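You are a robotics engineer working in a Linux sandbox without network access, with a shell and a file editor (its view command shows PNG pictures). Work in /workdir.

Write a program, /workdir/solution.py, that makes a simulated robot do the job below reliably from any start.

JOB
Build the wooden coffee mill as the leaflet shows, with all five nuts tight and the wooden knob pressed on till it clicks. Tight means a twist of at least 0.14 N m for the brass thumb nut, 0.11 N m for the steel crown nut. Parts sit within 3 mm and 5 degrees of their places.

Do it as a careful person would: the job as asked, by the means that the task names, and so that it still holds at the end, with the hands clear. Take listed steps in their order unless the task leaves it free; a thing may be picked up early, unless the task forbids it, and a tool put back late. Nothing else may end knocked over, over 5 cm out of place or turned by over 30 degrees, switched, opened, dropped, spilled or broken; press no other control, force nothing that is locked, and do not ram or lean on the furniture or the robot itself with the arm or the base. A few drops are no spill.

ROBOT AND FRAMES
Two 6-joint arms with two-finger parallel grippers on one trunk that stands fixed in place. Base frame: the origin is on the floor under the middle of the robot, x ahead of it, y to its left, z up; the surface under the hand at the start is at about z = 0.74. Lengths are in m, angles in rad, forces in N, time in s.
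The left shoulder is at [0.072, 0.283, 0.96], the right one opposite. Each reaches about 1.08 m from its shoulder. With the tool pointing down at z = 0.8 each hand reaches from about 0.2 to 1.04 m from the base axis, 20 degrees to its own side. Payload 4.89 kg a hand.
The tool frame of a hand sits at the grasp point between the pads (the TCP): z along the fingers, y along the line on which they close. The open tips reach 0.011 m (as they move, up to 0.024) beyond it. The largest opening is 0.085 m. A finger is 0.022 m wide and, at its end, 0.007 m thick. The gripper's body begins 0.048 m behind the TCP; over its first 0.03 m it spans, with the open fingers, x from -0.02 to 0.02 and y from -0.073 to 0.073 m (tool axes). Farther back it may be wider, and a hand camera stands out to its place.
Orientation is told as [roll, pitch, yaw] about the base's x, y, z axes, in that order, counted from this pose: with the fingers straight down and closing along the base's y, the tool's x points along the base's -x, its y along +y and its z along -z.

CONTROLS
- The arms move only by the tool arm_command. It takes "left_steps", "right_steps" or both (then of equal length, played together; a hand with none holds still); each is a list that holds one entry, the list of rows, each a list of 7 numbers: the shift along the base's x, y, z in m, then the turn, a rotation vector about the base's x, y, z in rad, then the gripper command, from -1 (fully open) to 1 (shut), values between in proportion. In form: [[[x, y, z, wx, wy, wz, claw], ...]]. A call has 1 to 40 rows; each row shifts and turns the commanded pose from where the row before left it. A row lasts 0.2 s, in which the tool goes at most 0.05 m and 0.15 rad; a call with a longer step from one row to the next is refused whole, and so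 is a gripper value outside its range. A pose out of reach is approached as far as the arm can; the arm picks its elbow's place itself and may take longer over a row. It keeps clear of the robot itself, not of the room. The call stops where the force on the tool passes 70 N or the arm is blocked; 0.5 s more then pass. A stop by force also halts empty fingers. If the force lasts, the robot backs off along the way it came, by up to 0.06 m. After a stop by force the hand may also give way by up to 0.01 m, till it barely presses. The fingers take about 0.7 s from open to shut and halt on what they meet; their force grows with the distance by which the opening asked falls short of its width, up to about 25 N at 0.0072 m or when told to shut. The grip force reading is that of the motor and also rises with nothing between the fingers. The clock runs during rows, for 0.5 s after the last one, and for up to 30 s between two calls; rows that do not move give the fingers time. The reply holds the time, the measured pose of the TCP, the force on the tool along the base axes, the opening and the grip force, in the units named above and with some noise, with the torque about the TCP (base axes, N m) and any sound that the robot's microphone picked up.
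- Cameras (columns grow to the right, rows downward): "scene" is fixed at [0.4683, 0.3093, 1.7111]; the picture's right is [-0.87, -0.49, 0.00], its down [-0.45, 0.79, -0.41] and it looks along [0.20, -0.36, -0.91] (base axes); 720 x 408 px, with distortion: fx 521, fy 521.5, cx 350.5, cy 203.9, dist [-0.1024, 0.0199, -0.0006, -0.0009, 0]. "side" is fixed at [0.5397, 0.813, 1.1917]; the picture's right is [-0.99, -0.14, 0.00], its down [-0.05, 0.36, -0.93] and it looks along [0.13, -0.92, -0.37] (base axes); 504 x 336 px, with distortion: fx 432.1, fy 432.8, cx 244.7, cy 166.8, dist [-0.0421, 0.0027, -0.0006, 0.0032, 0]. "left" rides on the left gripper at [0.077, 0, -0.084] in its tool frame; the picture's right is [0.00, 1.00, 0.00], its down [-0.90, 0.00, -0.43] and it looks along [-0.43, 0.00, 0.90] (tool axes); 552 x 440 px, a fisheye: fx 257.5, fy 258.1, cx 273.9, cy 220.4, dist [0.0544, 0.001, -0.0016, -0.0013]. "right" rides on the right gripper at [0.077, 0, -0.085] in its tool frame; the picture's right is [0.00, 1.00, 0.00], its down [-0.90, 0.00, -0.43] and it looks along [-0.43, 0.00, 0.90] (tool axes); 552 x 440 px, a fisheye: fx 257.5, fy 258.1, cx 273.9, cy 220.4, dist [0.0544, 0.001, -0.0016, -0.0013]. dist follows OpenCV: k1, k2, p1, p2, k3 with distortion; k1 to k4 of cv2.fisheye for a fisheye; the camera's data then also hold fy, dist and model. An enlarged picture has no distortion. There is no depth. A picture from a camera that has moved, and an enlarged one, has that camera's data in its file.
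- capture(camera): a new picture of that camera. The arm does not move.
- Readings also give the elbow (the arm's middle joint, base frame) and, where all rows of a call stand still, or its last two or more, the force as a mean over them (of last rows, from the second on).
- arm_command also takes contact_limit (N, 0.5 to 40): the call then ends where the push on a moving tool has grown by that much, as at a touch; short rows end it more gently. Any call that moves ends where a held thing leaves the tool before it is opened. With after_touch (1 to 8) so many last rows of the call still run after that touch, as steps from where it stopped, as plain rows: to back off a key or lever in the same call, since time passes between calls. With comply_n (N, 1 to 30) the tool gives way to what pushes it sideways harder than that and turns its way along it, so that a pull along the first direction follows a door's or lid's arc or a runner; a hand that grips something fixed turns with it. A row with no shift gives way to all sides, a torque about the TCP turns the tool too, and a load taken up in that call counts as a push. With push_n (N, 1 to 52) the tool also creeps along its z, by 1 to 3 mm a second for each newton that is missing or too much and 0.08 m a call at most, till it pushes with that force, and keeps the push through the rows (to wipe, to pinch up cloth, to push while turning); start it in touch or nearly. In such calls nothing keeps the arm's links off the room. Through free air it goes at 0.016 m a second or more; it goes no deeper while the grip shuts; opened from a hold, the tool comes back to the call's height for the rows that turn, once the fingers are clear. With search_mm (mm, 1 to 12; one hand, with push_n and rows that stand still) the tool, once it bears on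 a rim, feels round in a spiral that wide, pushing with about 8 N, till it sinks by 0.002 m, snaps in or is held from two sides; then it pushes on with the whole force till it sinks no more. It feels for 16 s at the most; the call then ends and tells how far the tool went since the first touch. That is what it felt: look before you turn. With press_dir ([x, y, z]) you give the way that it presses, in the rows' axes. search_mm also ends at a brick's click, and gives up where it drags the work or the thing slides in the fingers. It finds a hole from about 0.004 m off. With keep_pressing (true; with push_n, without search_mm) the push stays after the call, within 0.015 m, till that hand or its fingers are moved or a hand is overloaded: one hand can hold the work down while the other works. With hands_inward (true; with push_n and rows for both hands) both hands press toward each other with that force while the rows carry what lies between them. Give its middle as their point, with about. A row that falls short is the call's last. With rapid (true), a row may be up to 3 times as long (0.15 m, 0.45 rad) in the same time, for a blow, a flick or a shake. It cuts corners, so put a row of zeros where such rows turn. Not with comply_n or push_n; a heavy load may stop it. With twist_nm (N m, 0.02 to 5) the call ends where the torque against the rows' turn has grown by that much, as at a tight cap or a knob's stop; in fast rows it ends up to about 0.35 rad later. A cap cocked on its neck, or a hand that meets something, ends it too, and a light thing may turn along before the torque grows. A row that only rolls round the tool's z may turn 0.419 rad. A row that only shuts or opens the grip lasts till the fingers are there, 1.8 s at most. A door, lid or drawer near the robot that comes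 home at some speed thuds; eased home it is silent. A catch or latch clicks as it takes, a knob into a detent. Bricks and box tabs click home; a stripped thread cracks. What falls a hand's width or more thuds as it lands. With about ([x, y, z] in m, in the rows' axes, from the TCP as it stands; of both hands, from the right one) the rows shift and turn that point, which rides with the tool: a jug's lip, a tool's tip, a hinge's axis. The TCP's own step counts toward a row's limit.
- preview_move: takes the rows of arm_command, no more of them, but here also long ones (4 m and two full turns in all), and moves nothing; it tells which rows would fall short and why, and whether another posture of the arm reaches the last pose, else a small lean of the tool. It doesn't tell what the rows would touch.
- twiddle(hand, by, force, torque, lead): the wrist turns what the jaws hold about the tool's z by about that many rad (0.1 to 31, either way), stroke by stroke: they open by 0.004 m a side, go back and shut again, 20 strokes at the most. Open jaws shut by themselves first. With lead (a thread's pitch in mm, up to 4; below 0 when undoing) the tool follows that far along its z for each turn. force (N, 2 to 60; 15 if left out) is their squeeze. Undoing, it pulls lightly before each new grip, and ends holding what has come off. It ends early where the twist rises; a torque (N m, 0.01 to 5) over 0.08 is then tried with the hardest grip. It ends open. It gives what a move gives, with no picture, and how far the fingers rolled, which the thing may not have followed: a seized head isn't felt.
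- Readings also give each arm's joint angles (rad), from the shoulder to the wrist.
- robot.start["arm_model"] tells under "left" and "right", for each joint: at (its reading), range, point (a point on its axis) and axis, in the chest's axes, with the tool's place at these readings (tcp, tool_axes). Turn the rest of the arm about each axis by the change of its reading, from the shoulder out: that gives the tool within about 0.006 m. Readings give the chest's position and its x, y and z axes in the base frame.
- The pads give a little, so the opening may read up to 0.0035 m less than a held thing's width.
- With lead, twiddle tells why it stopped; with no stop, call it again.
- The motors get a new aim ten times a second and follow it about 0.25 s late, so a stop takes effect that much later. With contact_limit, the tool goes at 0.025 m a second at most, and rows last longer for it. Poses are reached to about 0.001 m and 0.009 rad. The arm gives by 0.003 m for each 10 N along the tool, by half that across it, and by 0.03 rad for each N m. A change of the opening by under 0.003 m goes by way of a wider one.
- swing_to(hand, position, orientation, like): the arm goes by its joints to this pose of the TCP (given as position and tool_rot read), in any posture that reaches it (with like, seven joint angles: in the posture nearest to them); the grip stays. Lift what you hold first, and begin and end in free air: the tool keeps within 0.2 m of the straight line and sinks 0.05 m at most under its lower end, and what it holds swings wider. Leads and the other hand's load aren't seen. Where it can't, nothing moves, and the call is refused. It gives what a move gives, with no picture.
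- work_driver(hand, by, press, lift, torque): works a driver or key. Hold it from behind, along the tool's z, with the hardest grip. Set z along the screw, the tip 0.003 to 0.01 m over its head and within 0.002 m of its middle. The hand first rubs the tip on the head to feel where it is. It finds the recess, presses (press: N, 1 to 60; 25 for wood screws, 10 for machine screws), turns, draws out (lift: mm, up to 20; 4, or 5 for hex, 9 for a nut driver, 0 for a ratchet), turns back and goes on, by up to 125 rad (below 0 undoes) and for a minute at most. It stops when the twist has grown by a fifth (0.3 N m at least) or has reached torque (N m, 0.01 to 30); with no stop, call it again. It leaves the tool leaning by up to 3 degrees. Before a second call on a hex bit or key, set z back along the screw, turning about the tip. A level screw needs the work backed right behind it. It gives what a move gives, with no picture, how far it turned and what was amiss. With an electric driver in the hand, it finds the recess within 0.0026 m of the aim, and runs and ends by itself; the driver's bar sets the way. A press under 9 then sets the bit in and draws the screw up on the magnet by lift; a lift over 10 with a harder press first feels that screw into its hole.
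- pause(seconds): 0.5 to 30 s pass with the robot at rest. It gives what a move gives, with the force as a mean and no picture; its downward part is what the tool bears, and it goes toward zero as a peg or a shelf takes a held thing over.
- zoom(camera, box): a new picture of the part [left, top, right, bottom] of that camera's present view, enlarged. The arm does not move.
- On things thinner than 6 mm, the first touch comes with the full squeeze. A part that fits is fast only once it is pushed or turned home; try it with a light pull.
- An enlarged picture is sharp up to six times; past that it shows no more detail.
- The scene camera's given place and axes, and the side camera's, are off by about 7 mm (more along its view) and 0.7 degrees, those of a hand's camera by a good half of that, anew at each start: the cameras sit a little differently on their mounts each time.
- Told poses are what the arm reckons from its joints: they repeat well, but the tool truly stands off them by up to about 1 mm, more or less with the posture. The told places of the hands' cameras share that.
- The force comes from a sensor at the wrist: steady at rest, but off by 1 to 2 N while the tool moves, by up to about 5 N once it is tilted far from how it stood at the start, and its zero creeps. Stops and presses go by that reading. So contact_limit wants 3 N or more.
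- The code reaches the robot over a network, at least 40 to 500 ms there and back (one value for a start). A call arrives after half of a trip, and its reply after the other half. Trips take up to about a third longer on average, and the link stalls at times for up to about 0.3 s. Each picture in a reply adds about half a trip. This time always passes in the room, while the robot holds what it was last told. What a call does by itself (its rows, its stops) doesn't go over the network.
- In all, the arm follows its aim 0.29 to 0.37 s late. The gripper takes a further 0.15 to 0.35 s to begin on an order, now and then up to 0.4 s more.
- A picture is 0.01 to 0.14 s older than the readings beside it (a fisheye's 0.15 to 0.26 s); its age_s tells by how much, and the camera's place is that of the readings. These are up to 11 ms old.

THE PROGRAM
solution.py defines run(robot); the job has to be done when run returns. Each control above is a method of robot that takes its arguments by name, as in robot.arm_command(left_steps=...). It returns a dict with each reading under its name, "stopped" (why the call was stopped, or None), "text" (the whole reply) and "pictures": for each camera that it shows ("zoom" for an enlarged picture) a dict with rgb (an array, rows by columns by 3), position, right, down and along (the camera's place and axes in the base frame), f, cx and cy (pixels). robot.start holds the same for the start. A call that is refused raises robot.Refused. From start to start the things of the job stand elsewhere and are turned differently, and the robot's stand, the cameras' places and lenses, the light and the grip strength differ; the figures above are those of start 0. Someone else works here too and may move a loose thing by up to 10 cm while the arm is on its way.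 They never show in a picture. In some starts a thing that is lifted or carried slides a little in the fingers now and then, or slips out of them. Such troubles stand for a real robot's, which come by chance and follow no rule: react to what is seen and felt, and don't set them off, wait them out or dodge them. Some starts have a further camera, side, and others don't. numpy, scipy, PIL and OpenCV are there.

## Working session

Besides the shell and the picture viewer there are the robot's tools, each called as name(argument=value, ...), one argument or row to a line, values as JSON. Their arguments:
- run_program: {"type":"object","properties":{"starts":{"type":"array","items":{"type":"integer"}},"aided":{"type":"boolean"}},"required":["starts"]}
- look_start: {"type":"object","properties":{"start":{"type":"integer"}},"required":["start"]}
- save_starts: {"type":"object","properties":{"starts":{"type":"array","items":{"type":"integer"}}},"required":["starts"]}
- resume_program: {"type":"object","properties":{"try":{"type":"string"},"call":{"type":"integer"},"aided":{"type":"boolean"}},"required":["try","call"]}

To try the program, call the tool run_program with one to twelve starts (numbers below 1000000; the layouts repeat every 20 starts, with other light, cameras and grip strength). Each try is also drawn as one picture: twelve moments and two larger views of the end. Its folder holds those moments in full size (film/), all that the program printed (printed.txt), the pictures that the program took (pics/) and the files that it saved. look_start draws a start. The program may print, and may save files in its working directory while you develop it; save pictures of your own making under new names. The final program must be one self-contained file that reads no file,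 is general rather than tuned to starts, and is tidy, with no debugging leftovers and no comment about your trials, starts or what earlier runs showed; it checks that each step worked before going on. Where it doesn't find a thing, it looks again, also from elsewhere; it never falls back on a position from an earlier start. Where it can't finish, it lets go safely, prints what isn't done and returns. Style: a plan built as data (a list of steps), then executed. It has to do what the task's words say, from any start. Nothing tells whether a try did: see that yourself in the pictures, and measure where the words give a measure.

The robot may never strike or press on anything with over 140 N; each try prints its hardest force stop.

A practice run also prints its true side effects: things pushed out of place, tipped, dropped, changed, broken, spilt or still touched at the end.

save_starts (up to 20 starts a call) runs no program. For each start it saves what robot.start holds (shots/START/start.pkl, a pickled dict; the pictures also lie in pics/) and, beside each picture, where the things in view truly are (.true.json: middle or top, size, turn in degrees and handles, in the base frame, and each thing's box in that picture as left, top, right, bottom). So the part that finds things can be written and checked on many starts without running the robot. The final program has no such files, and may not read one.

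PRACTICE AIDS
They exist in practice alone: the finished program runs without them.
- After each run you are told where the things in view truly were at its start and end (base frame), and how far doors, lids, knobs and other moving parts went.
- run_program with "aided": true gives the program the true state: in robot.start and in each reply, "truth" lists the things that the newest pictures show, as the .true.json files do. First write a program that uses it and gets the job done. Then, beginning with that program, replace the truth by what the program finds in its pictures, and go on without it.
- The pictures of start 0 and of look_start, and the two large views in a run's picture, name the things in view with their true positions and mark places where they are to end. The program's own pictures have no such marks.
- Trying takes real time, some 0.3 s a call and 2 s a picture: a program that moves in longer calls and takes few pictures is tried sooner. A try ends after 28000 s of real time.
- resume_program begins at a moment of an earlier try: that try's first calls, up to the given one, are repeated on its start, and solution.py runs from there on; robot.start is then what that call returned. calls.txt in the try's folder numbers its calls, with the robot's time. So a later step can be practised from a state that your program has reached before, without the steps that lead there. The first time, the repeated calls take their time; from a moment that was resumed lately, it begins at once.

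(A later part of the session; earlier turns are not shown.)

```bash
cd /workdir; cat dev/p4_search.py dev/p5_bench.py
```

```text
# ---------------------------------------------------------------- finding things

def level_maps(views, corner, shape, step, z):
    """What the views show on a level grid at height z: edge directions (complex doubled angles), tints and edge strengths."""
    maps, cover = np.zeros((*shape, 4), np.float32), np.full((*shape, 1), 1e-9, np.float32)
    grid = np.array([[0.0, step, corner[0]], [step, 0.0, corner[1]], [0.0, 0.0, z]])
    for view in views:
        lens = np.array([[view.f, 0.0, view.centre[0]], [0.0, view.f, view.centre[1]], [0.0, 0.0, 1.0]])
        warp = lens @ view.camera.R.T @ (grid - np.outer(view.camera.p, (0, 0, 1)))
        rows, columns = view.rgb.shape[:2]
        seen = np.array([[0, 0, 1], [columns, 0, 1], [columns, rows, 1], [0, rows, 1]]) @ np.linalg.inv(warp).T
        seen = seen[:, :2] / seen[:, 2:]
        left, top = np.clip(seen.min(0), 0, shape[::-1]).astype(int)
        right, bottom = np.clip(seen.max(0), 0, shape[::-1]).astype(int)
        if right - left < 8 or bottom - top < 8:
            continue

        def laid(image):
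            return cv2.warpPerspective(image, warp @ [[1, 0, left], [0, 1, top], [0, 0, 1]], (right - left, bottom - top),
                                       flags=cv2.INTER_LINEAR | cv2.WARP_INVERSE_MAP, borderMode=cv2.BORDER_REPLICATE)

        pixels = step * view.f / (view.camera.p[2] - z)
        image = laid(cv2.GaussianBlur(view.logarithm, (0, 0), max(0.6 * pixels, 0.8)))
        field = doubled_angles(*(cv2.Sobel(image, cv2.CV_32F, *order) * 0.3 for order in ((0, 1), (1, 0))))
        unrest = np.hypot(field[..., 0], field[..., 1])
        field -= 0.7 * cv2.GaussianBlur(field, (0, 0), 3.0)
        inward = np.minimum.outer(*(np.minimum(np.arange(n), np.arange(n)[::-1]) for n in (rows, columns)))
        weight = laid(np.float32(inward / 50) ** 4)[..., None]
        maps[top:bottom, left:right] += np.dstack([field, laid(view.tint()), unrest]) * weight
        cover[top:bottom, left:right] += weight
    maps /= cover
    return maps[..., 0] + 1j * maps[..., 1], maps[..., 2], maps[..., 3]


def search(views, kind, area, z, step, yaws=None, count=1):
    """Scores and upright poses, best first, at which a kind agrees with the views within area (x0, x1, y0, y1)."""
    if yaws is None:
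        yaws = np.arange(0.0, kind.period, 1.5 * step / kind.radius) if kind.period else [0.0]
    half = math.ceil((1.08 * kind.radius + 0.005) / step) + 1
    size = [round((area[k + 1] - area[k]) / step) + 1 for k in (0, 2)]
    shape = tuple(fft.next_fast_len(length + 2 * half) for length in size)
    corner = np.array([area[0], area[2]]) - half * step
    layers = []
    for height in set(kind.outline.points[:, 2]):
        edges = kind.outline.only(kind.outline.points[:, 2] == height)
        wanted = -(edges.tangents[:, 0] + 1j * edges.tangents[:, 1]) ** 2 / len(kind.outline)
        layers.append((level_maps(views, corner, shape, step, z + height)[0], edges.points, wanted, 2))
    if kind.calm is not None:
        layers.append((level_maps(views, corner, shape, step, z + kind.calm[0, 2])[2], kind.calm, -0.5 / len(kind.calm), 0))
    if kind.tints:
        tint = level_maps(views, corner, shape, step, z + kind.skin[0, 2])[1]
        (low, high), around = kind.tints, kind.surroundings()
        layers.append((np.interp(tint, (low - 0.1, low + 0.1, high, high + 0.2), (0, 1, 1, 0)), kind.skin, 0.3 / len(kind.skin), 0))
        if z < TABLE + 0.001:
            layers.append((np.interp(tint, (0.1, 0.3), (0, 1)), around, -0.3 / len(around), 0))
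    layers = [(fft.fft2(image.astype(np.complex64)), *rest) for image, *rest in layers]
    best, best_yaw = np.full(size, -1.0, np.float32), np.zeros(size)
    for yaw in yaws:
        product = 0.0
        for spectrum, points, weights, order in layers:
            kernel = np.zeros((2 * half + 1, 2 * half + 1), np.complex64)
            cells = np.rint(points @ rot_z(yaw)[:2].T / step).astype(int) + half
            np.add.at(kernel, tuple(cells.T), weights * np.exp(1j * order * yaw))
            product += spectrum * fft.fft(fft.fft(kernel, shape[0], 0), shape[1], 1).conj()
        score = fft.ifft2(product).real[:size[0], :size[1]]
        best_yaw[score > best] = yaw
        best = np.maximum(best, score)
    found = []
    for _ in range(count):
        i, j = np.unravel_index(best.argmax(), best.shape)
        found.append((float(best[i, j]), Pose.level((area[0] + i * step, area[2] + j * step, z), best_yaw[i, j])))
        cv2.circle(best, (int(j), int(i)), max(half // 2, round(0.015 / step)), -1.0, -1)
    return found


def locate(view, kind, guess, reach, turn=0.0):
    """The score and the exact pose of a kind in a view, within reach (m) and turn (rad) of a guess."""
    step = float(np.clip(min(kind.radius / 25, reach / 6), 0.00015, 0.001))
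    turns = math.ceil(turn / min(0.05, 1.5 * step / kind.radius)) if kind.period else 0
    yaws = guess.yaw + np.linspace(-turn, turn, 2 * turns + 1) * (turns > 0)
    x, y, z = guess.p
    score, pose = search([view], kind, (x - reach, x + reach, y - reach, y + reach), z, step, yaws)[0]
    freedom = (0.003, 0.003, 0.003, 0.0, 0.0, 0.05 if turns else 0.0)
    pose = fit_outline([view], kind.fine, pose, freedom, np.geomspace(1.4 * step + 0.0001, 0.2 * step + 0.0002, 4))[0]
    ray = pose(kind.fine.points.mean(0)) - view.camera.p
    return score, pose.shifted(*(ray * (z - pose.p[2]) / ray[2]))


def track(view, outline):
    """How an outline, given in the hand's axes like the view, has slid along the fingers and tipped between them."""
    shifts = np.outer(np.arange(-0.014, 0.005, 0.0003), UP)
    n = view.edge_places(outline)[1]
    telling = np.abs(n[:, 1]) + 0.1
    wanted = np.c_[n[:, 0] ** 2 - n[:, 1] ** 2, 2 * n[:, 0] * n[:, 1]] * (telling / telling.sum())[:, None]
    field = doubled_angles(*view.gradients(2.0))
    scores = (sample(field, view.project(outline.points + shifts[:, None])) * wanted).sum((1, 2)) - 12 * np.abs(shifts[:, 2])
    return fit_outline([view], outline, Pose(shifts[scores.argmax()]), (0.0003, 0.0005, 0.003, 0.0, 0.04, 0.0), (0.0009, 0.0006, 0.0004))


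LABEL_STRIP = np.dstack([*np.meshgrid(np.linspace(-0.028, 0.028, 141), np.linspace(-0.066, -0.056, 26)), np.full((26, 141), 0.002)])


def label_contrast(view, strip):
    """How much the middle of a strip along the frame's edge stands out in white."""
    whiteness = sample(view.logarithm.min(2), view.project(strip))
    rise = (whiteness - np.median(whiteness, axis=1, keepdims=True)).max(0)
    return rise[50:91].mean() - np.r_[rise[:35], rise[-35:]].mean()


def padded(points, margin):
    """Points around the given ones, that much farther out on each side."""
    return np.vstack([np.reshape(points, (-1, 3)) + (a * margin, b * margin, 0.0) for a in (-1, 0, 1) for b in (-1, 0, 1)])


# ---------------------------------------------------------------- what stands where

WORK_AREA = (0.22, 1.04, -0.5, 0.44)
MAP_CORNER, MAP_STEP, MAP_SHAPE = np.array([0.1, -0.7]), 0.002, (600, 700)
TALLEST = 0.27
MARGINS = (0.002, 0.006, 0.014)


def map_cells(points):
    """Columns and rows of the bench's maps at points."""
    return (np.asarray(points)[..., 1::-1] - MAP_CORNER[::-1]) / MAP_STEP


def around(point, reach):
    return point[0] - reach, point[0] + reach, point[1] - reach, point[1] + reach


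def paint(image, places, value):
    cv2.fillConvexPoly(image, cv2.convexHull(np.rint(places).astype(np.int32)), value)


def disc(radius):
    return cv2.getStructuringElement(cv2.MORPH_ELLIPSE, (2 * round(radius / MAP_STEP) + 1,) * 2)


def overlap(relief, points):
    """How deep points lie under a map of heights; below zero where they are clear of it."""
    return float((sample(relief, map_cells(points)) - points[:, 2]).max())


class Thing:
    """A part at a place, which is given in the axes of the thing that it rests on, if it rests on one."""

    def __init__(self, kind, place, base=None):
        self.kind, self.place, self.base = kind, place, base
        self.origin, self.screwed = self.pose.p, 0.0

    @property
    def pose(self):
        return self.base.pose * self.place if self.base else self.place

    def put(self, pose):
        self.place = self.base.pose.inverse() * pose if self.base else pose

    @property
    def top(self):
        return self.pose.p + UP * self.kind.height

    def covers(self, point):
        hull = cv2.convexHull(np.float32(self.pose(self.kind.foot)[:, :2]))
        return cv2.pointPolygonTest(hull, (float(point[0]), float(point[1])), True) > -0.004


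class Bench:
    """The mill, the parts that are still loose, and a map of whatever else stands on the table."""

    def __init__(self):
        self.mill = None
        self.loose, self.mounted, self.doubts = [], [], []
        self.clutter = self.fixtures = np.zeros(MAP_SHAPE, np.float32)

    @property
    def things(self):
        return [self.mill] * bool(self.mill) + self.mounted + self.loose

    @property
    def covered(self):
        return any(thing.kind is PLATE for thing in self.mounted)

    def first(self, kind):
        """The part of a kind that is mounted, or the first that is."""
        return next(thing for thing in self.things if thing.kind is kind)

    def all_loose(self, kind):
        things = [thing for thing in self.loose if thing.kind.part is kind]
        if not things:
            raise Mishap(f"no {kind.name} is to be seen")
        return things

    def identify(self, views, astray=None):
        """Finds the mill and the loose parts, but for one that is astray. A large part rules out others in its place."""
        used = [thing.kind for thing in self.mounted] + [astray]
        self.loose = []
        for kind in LOOSE_KINDS:
            if kind is DRAWER:
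                self.identify_mill(views)
            wanted = (4 if kind is NUT else 1) - used.count(kind)
            others = self.loose + [self.mill] * (kind not in (RACK, PLATE))
            self.loose += [Thing(kind, pose) for _, pose in self.candidates(views, kind, others)[:wanted]] if wanted else []
        for rack in [thing for thing in self.loose if thing.kind is RACK]:
            self.loose += [Thing(kind, Pose(place), rack) for kind, places in IN_THE_RACK.items()
                           for place in places[used.count(kind):]]
        self.map_clutter(views)
        if not astray:
            self.fixtures = self.clutter

    def identify_mill(self, views):
        kind = COVERED_MILL if self.covered else OPEN_MILL if self.mounted else FRAME
        found = self.candidates(views, kind, self.loose, around(self.mill.pose.p, 0.11) if self.mounted else WORK_AREA)
        if not found:
            raise Mishap("the frame is not to be seen")
        pose = found[0][1]
        self.mill = self.mill or Thing(FRAME, pose)
        yaw = self.mill.pose.yaw
        self.mill.place = Pose.level(pose.p, yaw + wrap(pose.yaw - yaw, kind.period))

    def suspects(self, views, part, looks):
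        """Where and how a part that is astray may lie, likeliest first: on the table, on the top plate, or still in the rack."""
        found = [(score - 0.2 * bool(sample(self.fixtures, map_cells(pose.p))), Thing(look, pose))
                 for look in looks for score, pose in self.candidates(views, look, self.things)[:3]]
        if self.covered:
            deck = self.first(PLATE).top[2]
            found += [(score, Thing(look, pose)) for look in looks for score, pose in self.candidates(
                views, look, [thing for thing in self.mounted if thing.top[2] > deck + 0.003], around(self.mill.pose.p, 0.055), deck)[:1]]
        things = [thing for _, thing in sorted(found, key=lambda entry: -entry[0])[:4]]
        if part in IN_THE_RACK:
            place = IN_THE_RACK[part][sum(thing.kind is part for thing in self.mounted)]
            things += [Thing(part, Pose(place), rack) for rack in self.loose if rack.kind is RACK]
        return things

    def doubted(self, kind, pose):
        """How often a kind was sought at a place in vain."""
        return sum(other is kind and flat(pose.p - point) < 0.015 for other, point in self.doubts)

    def candidates(self, views, kind, others, area=WORK_AREA, z=TABLE):
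        """Scores of free places that look like a kind, best first. Those that a close look did not bear out come later."""
        found = search(views, kind, area, z, 0.0015 if kind.period else 0.001, count=14)
        found = [(score - 0.2 * self.doubted(kind, pose), pose)
                 for score, pose in found if score > 0.1 and not any(thing.covers(pose.p) for thing in others)]
        return sorted(found, key=lambda entry: -entry[0])

    def map_clutter(self, views):
        """Maps where no view shows the bare table. A patch may be as high as a board that leans back over it would be."""
        cells = np.dstack(np.meshgrid(*(np.arange(n) for n in MAP_SHAPE), indexing="ij"))
        ground = np.dstack([MAP_CORNER + MAP_STEP * cells, np.full(MAP_SHAPE, TABLE)])
        taken, bare = np.zeros(MAP_SHAPE, bool), np.zeros(MAP_SHAPE, bool)
        for view in views:
            verdict = np.where(view.tint() > 0.14, 1, -1).astype(np.float32)
            for thing in self.things:
                body = thing.pose(np.vstack([thing.kind.foot, thing.kind.foot + UP * thing.kind.height]))
                if flat(thing.pose.p - view.camera.p) < 0.5:
                    paint(verdict, view.project(padded(body, 0.007)), 0.0)
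            seen = sample(verdict, view.project(ground))
            taken, bare = taken | (seen > 0.5), bare | (seen < -0.5)
        mask = cv2.morphologyEx(np.uint8(taken & ~bare), cv2.MORPH_OPEN, disc(0.004))
        mask = cv2.morphologyEx(mask, cv2.MORPH_CLOSE, disc(0.008))
        depth = np.zeros(MAP_SHAPE, np.float32)
        for row in range(1, MAP_SHAPE[0]):
            depth[row] = (depth[row - 1] + MAP_STEP) * mask[row]
        self.clutter = mask * (TABLE + np.minimum(0.015 + 1.7 * depth, TALLEST))

    def reliefs(self, without=()):
        """Maps of the heights of the known things and of the clutter, each widened by the margins."""
        known = np.zeros(MAP_SHAPE, np.float32)
        for thing in sorted(self.things, key=lambda thing: thing.top[2]):
            if thing not in without:
                paint(known, map_cells(thing.pose(thing.kind.foot)), float(thing.top[2]))
        return [[cv2.dilate(heights, disc(margin)) for margin in MARGINS] for heights in (known, self.clutter)]

    def clearings(self, thing):
        """Places with room for a thing, among those where parts have stood and so surely on the table."""
        known, clutter = self.reliefs((thing,))
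        room = cv2.distanceTransform(np.uint8(known[0] + clutter[0] == 0), cv2.DIST_L2, 5) * MAP_STEP
        stood = np.zeros(MAP_SHAPE, np.uint8)
        paint(stood, map_cells([other.origin for other in self.things]), 1)
        room *= stood
        places = []
        while len(places) < 16 and room.max() > thing.kind.radius + 0.012:
            row, column = np.unravel_index(room.argmax(), MAP_SHAPE)
            places.append((*(MAP_CORNER + MAP_STEP * np.array([row, column])), TABLE))
            cv2.circle(room, (int(column), int(row)), round(0.035 / MAP_STEP), 0.0, -1)
        return places
```

```bash
cd /workdir; sed -n 1,300p dev/p6_steps.py
```

```text
# ---------------------------------------------------------------- how parts are handled

LEANS = (0.0, 0.12, 0.2, 0.3, 0.4)
ANY_TURN = np.arange(-5, 7) * FULL / 12
LOOKING_HEIGHT = 0.13
OVERTRAVEL = 0.005
STROKE = 5.8
CRANK_PLAY = 0.065


@dataclass(frozen=True)
class Grip:
    """A part's width, the height of the fingertips over its underside, and the openings for taking and leaving it.

    holds lists the places (x, y, yaw) of the hand on the part.
    """
    width: float
    tips: float
    opening: float
    release: float
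    holds: tuple = ((0.0, 0.0, 0.0),)

    def hand_poses(self, lean):
        along = Pose((0.0, 0.0, finger_length(self.width)))
        return [Pose.leaning((x, y, self.tips + 0.011 * math.sin(lean)), yaw, lean) * along for x, y, yaw in self.holds]


@dataclass(frozen=True)
class Fitting:
    """A part, its seat on the frame or on another part, and how far over the seat it first meets the mill.

    mark is what the part is aimed at; without one it is aimed by the posts. A part that is centred ends on the mill's axis,
    wherever its mark leans. One that is sideways points at the hand that is going to steady the crank.
    """
    kind: Kind
    grip: Grip
    seat: Pose
    entry: float
    mark: Kind = None
    on: Kind = FRAME
    centred: bool = False
    sideways: bool = False
    clicks: bool = False


@dataclass(frozen=True)
class Screwing:
    """How the nut that was put on last is tightened: its grip, the height at which it ends, and the torque."""
    grip: Grip
    mark: Kind
    height: float
    torque: float
    steadied: bool = False


@dataclass
class Load:
    """A thing in a hand, its pose in the hand's axes, and the shift that a picture shows when it has not slid."""
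    thing: Thing
    grip: Grip
    held: Pose
    bias: Pose


def effort(hand, pose, rise):
    """How ill a pose, and the way up from it, suits an arm."""
    stretch, roll = max(hand.stretch(pose), hand.stretch(pose.shifted(z=rise))), abs(hand.roll(pose))
    if stretch > LONGEST_STRETCH or roll > WIDEST_ROLL:
        return math.inf
    return 0.15 * roll + 8 * max(0.0, roll - 2.6) + 25 * max(0.0, stretch - 0.78) + 8 * max(0.0, -hand.sign * pose.p[1] - 0.03)


def crowding(reliefs, points):
    """How near points come to known things and, counting less, to clutter."""
    return sum(trust * weight * math.tanh(max(0.0, overlap(relief, points) + margin) / 0.01)
               for trust, widened in zip((1.0, 0.5), reliefs) for relief, margin, weight in zip(widened, MARGINS, (12, 4, 1)))


def overhang(kind, held):
    """How far a camera has to go beyond a mark to see it past the part in its hand."""
    return max(0.0, -0.057 - held(kind.foot)[:, 0].min())


class Builder:
    """Both hands at the bench. Its steps raise a Mishap where their check fails."""

    def __init__(self, robot):
        self.robot, self.bench = robot, Bench()
        self.hands = [Hand(robot, "left"), Hand(robot, "right")]
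        self.worker, self.surveys, self.views = None, 0, []

    # ---- getting about

    def clear_height(self, hand, poses):
        """The lowest height at which a hand and its load pass over everything in all of these poses."""
        known, clutter = self.bench.reliefs()
        relief = np.maximum(np.maximum(known[-1], clutter[-1]), TABLE + 0.012)
        body = hand_shell(round(hand.opening, 2))
        if hand.load:
            body = np.vstack([body, hand.load.held(hand.load.thing.kind.foot)])
        return [pose.p[2] + overlap(relief, pose(body)) + 0.018 for pose in poses]

    def travel(self, hand, goal):
        """Up, across at a clear height, and down."""
        start = hand.aim
        z = max(start.p[2], goal.p[2])
        z = max(z, *self.clear_height(hand, hand.between(start.at_height(z), goal.at_height(z), np.linspace(0, 1, 40))))
        hand.move(start.at_height(z), goal.at_height(z), goal)

    def park(self, hand):
        if flat(hand.pose.p - hand.home.p) > 0.01 or abs(hand.pose.p[2] - hand.home.p[2]) > 0.01:
            self.travel(hand, hand.home)

    def other(self, hand):
        return self.hands[hand is self.hands[0]]

    def engage(self, hand):
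        """Makes room for a hand to work."""
        self.park(self.other(hand))
        self.worker = hand

    def nearest_hand(self, point):
        return min(self.hands, key=lambda hand: flat(point - hand.base))

    def hover(self, hand, point, height, yaw, turns=(0.0,)):
        """Brings a camera over a point, as straight over it and as low as the reach and the things around allow."""
        wanted = [hand.camera_at(point + UP * height, yaw + turn) for turn in turns]
        heights = self.clear_height(hand, [hand.within_reach(pose) for pose in wanted])
        poses = [hand.within_reach(pose.at_height(max(pose.p[2], z))) for pose, z in zip(wanted, heights)]
        costs = [30 * flat(pose.p - ideal.p) + 8 * (pose.p[2] - ideal.p[2]) + 0.15 * abs(turn) + 50 * (abs(hand.roll(pose)) > WIDEST_ROLL)
                 for pose, ideal, turn in zip(poses, wanted, turns)]
        self.travel(hand, poses[int(np.argmin(costs))])

    # ---- looking

    def survey(self):
        """Pictures the table tile by tile, each time from other places, and takes stock of it."""
        left, right = self.hands
        offset = np.array([-0.04, 0.08 * (-1) ** self.surveys, 0.0]) * (self.surveys > 0)
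        self.surveys, self.views = self.surveys + 1, []
        rows = [(0.37, 0.39, 0.0), (0.63, 0.62, 0.0), (0.89, 0.72, 0.25)]
        for hand, y, tiles in ((left, 0.27, rows), (right, -0.03, rows), (right, -0.33, rows[::-1])):
            self.engage(hand)
            for x, camera_x, lean in tiles:
                self.travel(hand, hand.within_reach(hand.camera_at(offset + (camera_x, y, TABLE + 0.43), 0.0, lean)))
                self.views.append((hand, hand.look(padded((x, y, TABLE), 0.165))))
        self.take_stock()

    def take_stock(self):
        for hand, view in self.views:
            view.camera = view.hand_pose * hand.mount
            usual = np.median([other.table_warmth for owner, other in self.views if owner is hand])
            view.table_warmth = min(view.table_warmth, usual + 0.02)
        self.bench.identify([view for _, view in self.views], [hand.load.thing.kind for hand in self.hands if hand.load])

    def calibrate(self, side):
        """Finds how a camera really sits on its hand, from pictures of one nut with the hand in many poses."""
        hand = next(hand for hand in self.hands if hand.side == side)
        nut = min(self.bench.all_loose(NUT),
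                  key=lambda nut: flat(nut.pose.p - hand.base) + 3 * max(0.0, 0.15 - flat(nut.pose.p - self.bench.mill.pose.p)))
        self.engage(hand)
        heading, top, seen = hand.heading(Pose(nut.top)), nut.top, []
        for roll, x, y, z in ((2.5, 0, 0, 0), (1.3, 0, 0, 0.1), (1.3, 0, 0, 0), (0, 0, 0.06, 0), (0, -0.06, 0, 0), (0, 0, -0.06, 0),
                              (-1.3, 0, 0, 0), (-1.3, 0, 0, 0.1), (-2.5, 0, 0, 0)):
            self.hover(hand, top + rot_z(heading) @ (x, y, 0.0), 0.17 + z, heading + roll)
            view = hand.look(padded(top, 0.032))
            score, pose = locate(view, NUT, nut.pose, 0.016)
            if score < 0.5:
                self.bench.doubts.append((NUT, nut.pose.p))
                raise Mishap("the nut is not where it was seen")
            seen.append((view, view.project(pose.p + UP * NUT.height)))

        def misses(change):
            point = top + (change[6], change[7], 0.0)
            for view, _ in seen:
                view.camera = view.hand_pose * hand.told_mount.nudged(change[:6])
            return np.concatenate([(view.project(point) - uv) / view.scale(point) / 0.0002 for view, uv in seen]
                                  + [change[:3] / 0.005, change[3:6] / 0.01])

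        fit = least_squares(misses, np.zeros(8), x_scale=1e-3)
        if np.abs(fit.fun[:-6]).max() > 5:
            raise Mishap("the pictures of the nut do not agree")
        hand.mount = hand.told_mount.nudged(fit.x[:6])

    def examine(self, hand, thing, yaw):
        """Measures a loose thing from close above, and makes sure that it is what the survey took it for."""
        kind = thing.kind
        reach, turn = (0.003, 0.0) if thing.base else (0.012 + 0.2 * kind.radius, kind.period / 2)
        for _ in range(2):
            before = thing.pose
            self.hover(hand, thing.top, kind.distance, yaw, ANY_TURN)
            view = hand.look(padded(before(kind.outline.points), reach + 0.006))
            score, pose = locate(view, kind, before, reach, turn)
            if score < kind.least_score * 0.8 ** self.bench.doubted(kind, before):
                self.bench.doubts.append((kind, before.p))
                raise Mishap(f"the {kind.name} is not where it was seen")
            thing.put(pose)
            if flat(pose.p - before.p) < 0.005:
                break

    def find_front(self):
        """Turns the frame's axes so that its white label is at the front."""
        mill = self.bench.mill
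        hand = self.nearest_hand(mill.pose.p)
        self.engage(hand)
        self.examine(hand, mill, hand.heading(mill.pose))
        contrasts = []
        for side in (mill.pose, mill.pose.turned(HALF)):
            self.hover(hand, side((0.0, -0.11, 0.0)), 0.2, hand.pose.yaw, ANY_TURN)
            strip = side(LABEL_STRIP)
            contrasts.append(label_contrast(hand.look(padded(strip[::25, ::140], 0.01)), strip))
        if max(contrasts) < 0.08 + 2 * max(0.0, min(contrasts)):
            raise Mishap("the frame's label is not to be made out")
        mill.put(mill.pose.turned(HALF * int(np.argmax(contrasts))))

    def sight(self, hand, thing, mark, yaw):
        """Measures the mill, and then the mark under a thing's place, from straight above. Gives the pose that the mark asks for."""
        mill = self.bench.mill
        if mark:
            focus = thing.pose.at_height(TABLE + mark.height).p
            near = np.abs(mill.pose(COVERED_MILL.outline.points) - focus)[:, :2].max(1) < 0.085
            landmark, turn = Kind("mill", COVERED_MILL.outline.only(near), FULL), 0.0
        else:
            landmark, turn = POSTS, round(wrap(yaw - mill.pose.yaw) / QUARTER) * QUARTER
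            focus = mill.pose.turned(turn)((-STUD_SPAN, 0.0, POSTS.height))
        ahead = overhang(thing.kind, hand.load.held) if hand.load else 0.0
        self.hover(hand, focus + rot_z(yaw) @ (ahead, 0.0, 0.0), LOOKING_HEIGHT, yaw)
        view = hand.look(padded(mill.pose.turned(turn)(landmark.outline.points), 0.014))
        score, pose = locate(view, landmark, mill.pose.turned(turn), 0.012, 0.15)
        if score < 0.25:
            raise Mishap("the mill is not where it was seen")
        mill.put(pose.turned(-turn))
        if not mark:
            return thing.pose
        guess, reach = thing.pose.at_height(TABLE), 0.005 if thing.base is mill else 0.014
        view = hand.look(padded(guess(mark.outline.points), reach + 0.006))
        return locate(view, mark, guess, reach, mark.period / 2)[1].at_height(thing.pose.p[2])

    # ---- taking and mounting

    def seat_of(self, fitting):
        seat = self.bench.first(fitting.on).pose * fitting.seat
        return Pose.level(seat.p, self.other(self.nearest_hand(seat.p)).sign * QUARTER) if fitting.sideways else seat

    def choose(self, fitting, thing):
        """The hand, its pose on the part, the part's axes and its seat that need least effort and leave most room."""
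        kind, reliefs, shell = fitting.kind, self.bench.reliefs((thing, thing.base)), hand_shell(fitting.grip.opening)
        options = []
        for hand, lean in itertools.product(self.hands, LEANS):
            for hold in fitting.grip.hand_poses(lean):
                takes = [(effort(hand, pose * hold, 0.05) + crowding(reliefs, (pose * hold)(shell)), pose) for pose in kind.alike(thing.pose)]
                take, pose = min(takes, key=operator.itemgetter(0))
                leave, seat = min(((effort(hand, seat * hold, fitting.entry + 0.015), seat) for seat in kind.alike(self.seat_of(fitting))),
                                  key=operator.itemgetter(0))
                cost = take + leave + 2 * (lean > 0) + 8 * lean + 40 * overhang(kind, hold.inverse()) + 0.4 * (hand is not self.worker)
                options.append((cost, hand, hold, pose, seat))
        cost, *choice = min(options, key=operator.itemgetter(0))
        if cost == math.inf:
            raise Mishap(f"the {kind.name} is out of reach")
        return choice

    def fetch(self, fitting):
        """Takes a part up. Gives the hand that holds it and the part as it is to sit."""
        thing, grip, measured_by = self.bench.all_loose(fitting.kind)[0], fitting.grip, []
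        hand, hold, pose, seat = self.choose(fitting, thing)
        while hand not in measured_by:
            self.engage(hand)
            hand.set_opening(grip.opening)
            for each in filter(None, (thing.base, thing)):
                self.examine(hand, each, (pose * hold).yaw)
            measured_by.append(hand)
            hand, hold, pose, seat = self.choose(fitting, thing)
        self.engage(hand)
        thing.put(pose)
        self.reach_down(hand, pose * hold, max(thing.top[2] + 0.008, TABLE + 0.045))
        hand.set_opening(0.0)
        if not hand.holds(grip.width):
            hand.set_opening(grip.opening)
            self.bench.doubts.append((thing.kind, thing.pose.p))
            raise Mishap(f"the fingers did not close on the {thing.kind.name}")
        seen, due = hand.pose.inverse() * pose, hold.inverse()
        pitch = math.atan2(seen.R[0, 2], seen.R[2, 2]) - math.atan2(due.R[0, 2], due.R[2, 2])
        held = Pose((seen.p[0], due.p[1], seen.p[2]), rot_vec([0.0, pitch, 0.0]) @ due.R)
        bias, support = self.glance(hand, thing.kind, held)
        if support > 0.65 and abs(bias.p[2]) > 0.0035:
            hand.set_opening(grip.opening)
            raise Mishap(f"the {thing.kind.name} was gripped off its middle")
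        hand.load = Load(thing, grip, held, bias if support > 0.5 and abs(bias.p[2]) < 0.0022 else Pose())
        self.bench.loose.remove(thing)
        hand.move(hand.aim.shifted(z=0.025), step=0.01)
        self.check_load(hand)
        base = self.bench.first(fitting.on)
        return hand, Thing(fitting.kind, base.pose.inverse() * seat, base)

    def reach_down(self, hand, goal, free_height):
        """Brings open fingers down to a pose, by feel from where their tips pass a height."""
        rise = max(0.01, free_height - goal.p[2] + finger_length(hand.opening))
        self.travel(hand, goal.shifted(z=rise))
```

```bash
cd /workdir; sed -n 300,500p dev/p6_steps.py; cat dev/p7_plan.py
```

```text
        self.travel(hand, goal.shifted(z=rise))
        hand.settle(goal.shifted(z=min(rise, 0.045)), np.zeros((1, 3)), 0.0006)
        if hand.feel((0.0, 0.0, goal.p[2] - hand.aim.p[2]), 4, 0.005) and hand.pose.p[2] > goal.p[2] + 0.002:
            raise Mishap("the fingers came down on something")

    def glance(self, hand, kind, held):
        """How a picture shows a part shifted from its pose in the hand, and the share of its edges that bear this out."""
        outline = kind.fine.placed(held)
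        view = hand.look(padded(hand.pose(np.vstack([outline.points, outline.points - UP * 0.008])), 0.008))
        view.camera = hand.mount
        return track(view, outline)

    def follow_load(self, hand):
        """Makes up for a part that has slid or tipped in the fingers."""
        self.check_load(hand)
        load = hand.load
        shift, support = self.glance(hand, load.thing.kind, load.held)
        slide = shift * load.bias.inverse()
        if support > 0.5 and (abs(slide.p[2]) > 0.0013 or abs(slide.R[0, 2]) > 0.04):
            load.held = slide * load.held

    def check_load(self, hand):
        if not hand.holds(hand.load.grip.width):
            raise Mishap(f"the {hand.load.thing.kind.name} has slipped from the fingers")

    def mount(self, fitting):
        hand, thing = self.fetch(fitting)
        for attempt in range(3):
            mouth = self.sight(hand, thing, fitting.mark, (thing.pose * hand.load.held.inverse()).yaw)
            if not fitting.centred:
                thing.put(mouth)
            self.follow_load(hand)
            if self.lower(hand, fitting, mouth, thing.pose, groping=attempt > 0):
                break
            hand.move(hand.aim.at_height((mouth * hand.load.held.inverse()).p[2] + fitting.entry + 0.01), step=0.01)
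        else:
            raise Mishap(f"the {fitting.kind.name} does not go into its seat")
        self.bench.mounted.append(thing)
        self.let_go(hand)

    def lower(self, hand, fitting, mouth, seat, groping):
        """Lowers the part in a hand through the mouth into its seat. Tells whether it got there."""
        held = hand.load.held
        above, goal = mouth.shifted(z=fitting.entry + 0.003) * held.inverse(), seat * held.inverse()
        self.travel(hand, above.shifted(z=0.01))
        hand.settle(above, held(ring(0.0 if fitting.mark else STUD_SPAN, 0.0, 4)), 0.00035)
        self.check_load(hand)
        way, heard = goal.p - above.p - UP * OVERTRAVEL, ""

        def seated():
            return "snap" in heard if fitting.clicks else hand.pose.p[2] - goal.p[2] < min(0.003, 0.55 * fitting.entry)

        for limit in (4, 6):
            touched = hand.feel(way * (goal.p[2] - OVERTRAVEL - hand.aim.p[2]) / way[2], limit, 0.002)
            heard += hand.reply["text"]
            if not touched and not fitting.clicks:
                raise Mishap(f"the {fitting.kind.name} meets no seat")
            if seated():
                break
        if groping and not seated() and hand.holds(fitting.grip.width):
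            hand.send([STILL] * 2, push_n=6, search_mm=3, press_dir=[0.0, 0.0, -1.0])
            heard += hand.reply["text"]
        self.check_load(hand)
        return seated()

    def let_go(self, hand):
        hand.set_opening(hand.load.grip.release)
        hand.load = None
        hand.move(hand.aim.shifted(z=0.03), step=0.012)

    # ---- tightening

    def tighten(self, screwing):
        """Spins the last nut down with a light grip until it seats, and then draws it to its torque."""
        nut, grip = self.bench.mounted[-1], screwing.grip
        if screwing.steadied:
            hand = self.hands[int(self.bench.first(CRANK).pose.R[1, 0] > 0)]
        else:
            hand = min(self.hands, key=lambda hand: flat(nut.pose.p - hand.base) + 0.1 * (hand is not self.worker))
        self.reach_round(hand, nut, screwing)
        if screwing.steadied:
            self.steady_crank(self.other(hand))
        self.spin_down(hand, nut, grip)
        for _ in range(2):
            hand.read(self.robot.twiddle(hand=hand.side, by=2, force=15, torque=screwing.torque, lead=1.0))
            hand.aim, hand.claw = hand.pose, 1 - 2 * hand.opening / WIDEST
            if "rose to the torque" in (hand.reply["stopped"] or ""):
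                break
        else:
            raise Mishap(f"the {nut.kind.name} does not come tight")
        if screwing.steadied:
            hand.set_opening(grip.width - 0.004)
            hand.spin(0.23, twist_nm=0.05)
            hand.set_opening(grip.opening)
            self.withdraw(self.other(hand))
        hand.move(hand.aim.shifted(z=0.03), step=0.015)

    def reach_round(self, hand, nut, screwing):
        """Brings open fingers down round a nut that sits on its thread. Gives the place of its axis."""
        self.engage(hand)
        hand.set_opening(screwing.grip.opening)
        heading = hand.heading(nut.pose)
        axis = Pose.level(self.sight(hand, nut, screwing.mark, heading).p, heading).at_height(TABLE + screwing.height)
        self.reach_down(hand, axis * screwing.grip.hand_poses(0.0)[0], nut.top[2] + 0.005)
        return axis.p

    def spin_down(self, hand, nut, grip):
        """Strokes of nearly a whole turn. A nut that sticks before its thread is used up is eased back first."""
        axis = hand.aim
        for _ in range(13):
            hand.spin(STROKE / 2 - hand.roll(hand.pose))
            hand.set_opening(grip.width - 0.0045)
            angle, stuck = hand.spin(-STROKE, twist_nm=0.06)
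            nut.screwed -= angle
            if stuck and nut.screwed < 28:
                nut.screwed -= hand.spin(min(1.5, -angle))[0]
                stuck = False
            hand.set_opening(grip.release)
            hand.move(axis.turned(hand.aim.yaw - axis.yaw))
            if stuck:
                return
        raise Mishap(f"the {nut.kind.name} does not run down its thread")

    def steady_crank(self, hand):
        """Puts two fingers loosely astride the crank's arm, from beyond its end, so that the spindle cannot spin."""
        crank = self.bench.first(CRANK).pose
        goal = Pose.leaning(crank((0.055, 0.0, 0.0)), crank.yaw + HALF, 0.96) * Pose((0.0, 0.0, finger_length(0.02)))
        hand.set_opening(0.024)
        self.travel(hand, goal * Pose((0.0, 0.0, 0.14)))
        hand.move(goal * Pose((0.0, 0.0, 0.05)), step=0.03)
        if hand.feel(goal.p - hand.aim.p, 4, 0.005) and np.linalg.norm(goal.p - hand.pose.p) > 0.004:
            raise Mishap("the fingers did not get round the crank")
        hand.set_opening(0.016)

    def withdraw(self, hand):
        """Draws an empty hand out along its fingers and parks it."""
        if hand.opening < 0.024 and hand.pose.R[2, 2] < 0.8:
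            hand.set_opening(0.024)
        hand.move(hand.aim * Pose((0.0, 0.0, 0.03)), step=0.015)
        hand.move(hand.aim * Pose((0.0, 0.0, 0.11 * (hand.pose.R[2, 2] < 0.8))))
        self.park(hand)

    # ---- finishing

    def turn_crank(self, screwing):
        """Turns the spindle by its crown nut till the crank points as in the leaflet, and back to the middle of their play."""
        mill, crank, crown, knob = (self.bench.first(kind) for kind in (FRAME, CRANK, CROWN, KNOB))
        hand = min(self.hands, key=lambda hand: flat(mill.pose.p - hand.base) + 0.1 * (hand is not self.worker))
        self.engage(hand)
        for attempt in range(4):
            arm = self.sight(hand, knob, KNOB_ON_CRANK, hand.heading(knob.pose)).p - mill.pose.p
            crank.put(Pose.level(crank.pose.p, math.atan2(arm[1], arm[0])))
            angle = wrap(mill.pose.yaw - crank.pose.yaw)
            if attempt and abs(angle) < 0.05:
                return
            play = math.copysign(CRANK_PLAY, angle)
            axis = self.reach_round(hand, crown, screwing)
            hand.spin(-angle / 2 - hand.roll(hand.pose))
            hand.set_opening(screwing.grip.width - 0.0045)
            hand.move(hand.aim.shifted(*(mill.pose((-0.0004, 0.0, 0.0)) - axis)[:2]))
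            blocked = any(hand.spin(turn, twist_nm=0.07)[1] for turn in (-2 * play, angle + 3 * play, -play))
            hand.set_opening(screwing.grip.release)
            hand.move(hand.aim.shifted(z=0.03), step=0.015)
            if blocked:
                raise Mishap("the crank does not turn freely")
            crank.put(crank.pose.turned(angle))
        raise Mishap("the crank does not stay where it is turned")

    def stand_clear(self):
        for hand in self.hands:
            self.park(hand)

    def put_back(self, hand):
        """Sets the part in a hand down where it was taken from."""
        goal = hand.load.thing.pose * hand.load.held.inverse()
        self.travel(hand, goal.shifted(z=0.045))
        hand.settle(goal.shifted(z=0.03), hand.load.held.p[None], 0.0005)
        hand.feel((0.0, 0.0, -0.03 - OVERTRAVEL), 4, 0.003)
        self.let_go(hand)

    def free_hands(self):
        """Leaves both hands empty and parked, whatever they were doing."""
        for hand in sorted(self.hands, key=lambda hand: hand.pose.R[2, 2]):
            if hand.load and hand.holds(hand.load.grip.width):
                self.put_back(hand)
            hand.load = None
            if hand.pose.p[2] < hand.home.p[2] - 0.05:
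                self.withdraw(hand)
        self.stand_clear()


# ---------------------------------------------------------------- the plan

def seat_at(z, x=0.0, y=0.0, turn=0.0):
    return Pose.level((0.0, 0.0, z), turn) * Pose((x, y, 0.0))


def wall(turn):
    return Fitting(PANEL, Grip(0.006, 0.051, 0.02, 0.014), seat_at(0.014, y=-0.045, turn=turn), 0.069)


def thumb_nut(corner):
    fitting = Fitting(NUT, Grip(0.022, 0.004, 0.034, 0.031), seat_at(0.1, STUD_SPAN, STUD_SPAN, corner * QUARTER), 0.008, STUD)
    return [(f"put thumb nut {corner + 1} on its stud", Builder.mount, fitting),
            (f"tighten thumb nut {corner + 1}", Builder.tighten, Screwing(Grip(0.0225, 0.0045, 0.034, 0.031), NUT_ON_STUD, 0.094, 0.2))]


CROWN_SCREWING = Screwing(Grip(0.023, 0.002, 0.035, 0.032), CROWN_ON_SPINDLE, 0.175, 0.16, steadied=True)

PLAN = [
    ("look over the table", Builder.survey),
    ("calibrate the left camera", Builder.calibrate, "left"),
    ("calibrate the right camera", Builder.calibrate, "right"),
    ("find the parts", Builder.take_stock),
    ("find the frame's front", Builder.find_front),
    ("put the drawer in", Builder.mount,
     Fitting(DRAWER, Grip(0.058, 0.022, 0.072, 0.068, ((0.0, 0.01, QUARTER), (0.0, 0.01, -QUARTER))), seat_at(0.014, y=-0.0135), 0.069)),
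    ("put the right wall in", Builder.mount, wall(QUARTER)),
    ("put the back wall in", Builder.mount, wall(HALF)),
    ("put the left wall in", Builder.mount, wall(-QUARTER)),
    ("put the front rail in", Builder.mount, Fitting(RAIL, Grip(0.006, 0.0135, 0.02, 0.014), seat_at(0.058, y=-0.045), 0.025)),
    ("put the top plate on", Builder.mount,
     Fitting(PLATE, Grip(0.0435, 0.002, 0.058, 0.056, ((0.0, 0.0352, 0.0), (0.0, -0.0352, 0.0))), seat_at(0.084), 0.024)),
    *(step for corner in (0, 2, 1, 3) for step in thumb_nut(corner)),
    ("put the ring burr in", Builder.mount, Fitting(BURR, Grip(0.048, 0.017, 0.06, 0.058), seat_at(0.078), 0.016, PLATE_HOLE)),
    ("put the spindle in", Builder.mount,
     Fitting(SPINDLE, Grip(0.007, 0.0875, 0.02, 0.02), seat_at(0.076), 0.026, BURR_FLANGE, sideways=True)),
    ("put the hopper on", Builder.mount, Fitting(HOPPER, Grip(0.02, 0.03, 0.032, 0.03), seat_at(0.094), 0.091, SHAFT, centred=True)),
    ("put the spacer on", Builder.mount, Fitting(SPACER, Grip(0.018, 0.002, 0.03, 0.026), seat_at(0.134), 0.051, SHAFT)),
    ("put the grind wheel on", Builder.mount, Fitting(WHEEL, Grip(0.04, 0.0015, 0.052, 0.048), seat_at(0.146), 0.039, SHAFT)),
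    ("put the lock ring on", Builder.mount, Fitting(LOCK, Grip(0.026, 0.0015, 0.038, 0.034), seat_at(0.154), 0.031, SHAFT)),
    ("put the crank on", Builder.mount,
     Fitting(CRANK, Grip(0.02, 0.002, 0.032, 0.028, ((0.0, 0.0, 0.0), (0.0, 0.0, HALF))), seat_at(0.163), 0.022, SQUARE, sideways=True)),
    ("put the crown nut on", Builder.mount, Fitting(CROWN, Grip(0.0235, 0.0015, 0.035, 0.032), seat_at(0.181), 0.004, THREAD)),
    ("tighten the crown nut", Builder.tighten, CROWN_SCREWING),
    ("press the knob on", Builder.mount,
     Fitting(KNOB, Grip(0.0255, 0.012, 0.038, 0.036), seat_at(0.002, CRANK_THROW), 0.024, PIN, on=CRANK, clicks=True)),
    ("turn the crank to the side", Builder.turn_crank, CROWN_SCREWING),
    ("stand clear", Builder.stand_clear),
]
ATTEMPTS = 5


def perform(builder, title, action, *arguments):
    """Does a step. After a mishap the hands are freed, the table is looked over anew, and the step is begun again."""
    for attempt in range(ATTEMPTS):
        try:
            if attempt:
                builder.free_hands()
                builder.survey()
            action(builder, *arguments)
            return True
        except (Mishap, builder.robot.Refused) as trouble:
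            print(f"{title}: {trouble}")
    return False


def run(robot):
    builder = Builder(robot)
    for index, step in enumerate(PLAN):
        if not perform(builder, *step):
            perform(builder, "let go", Builder.free_hands)
            print("Not done:", "; ".join(title for title, *_ in PLAN[index:]))
            return
    print("The coffee mill is built.")
```

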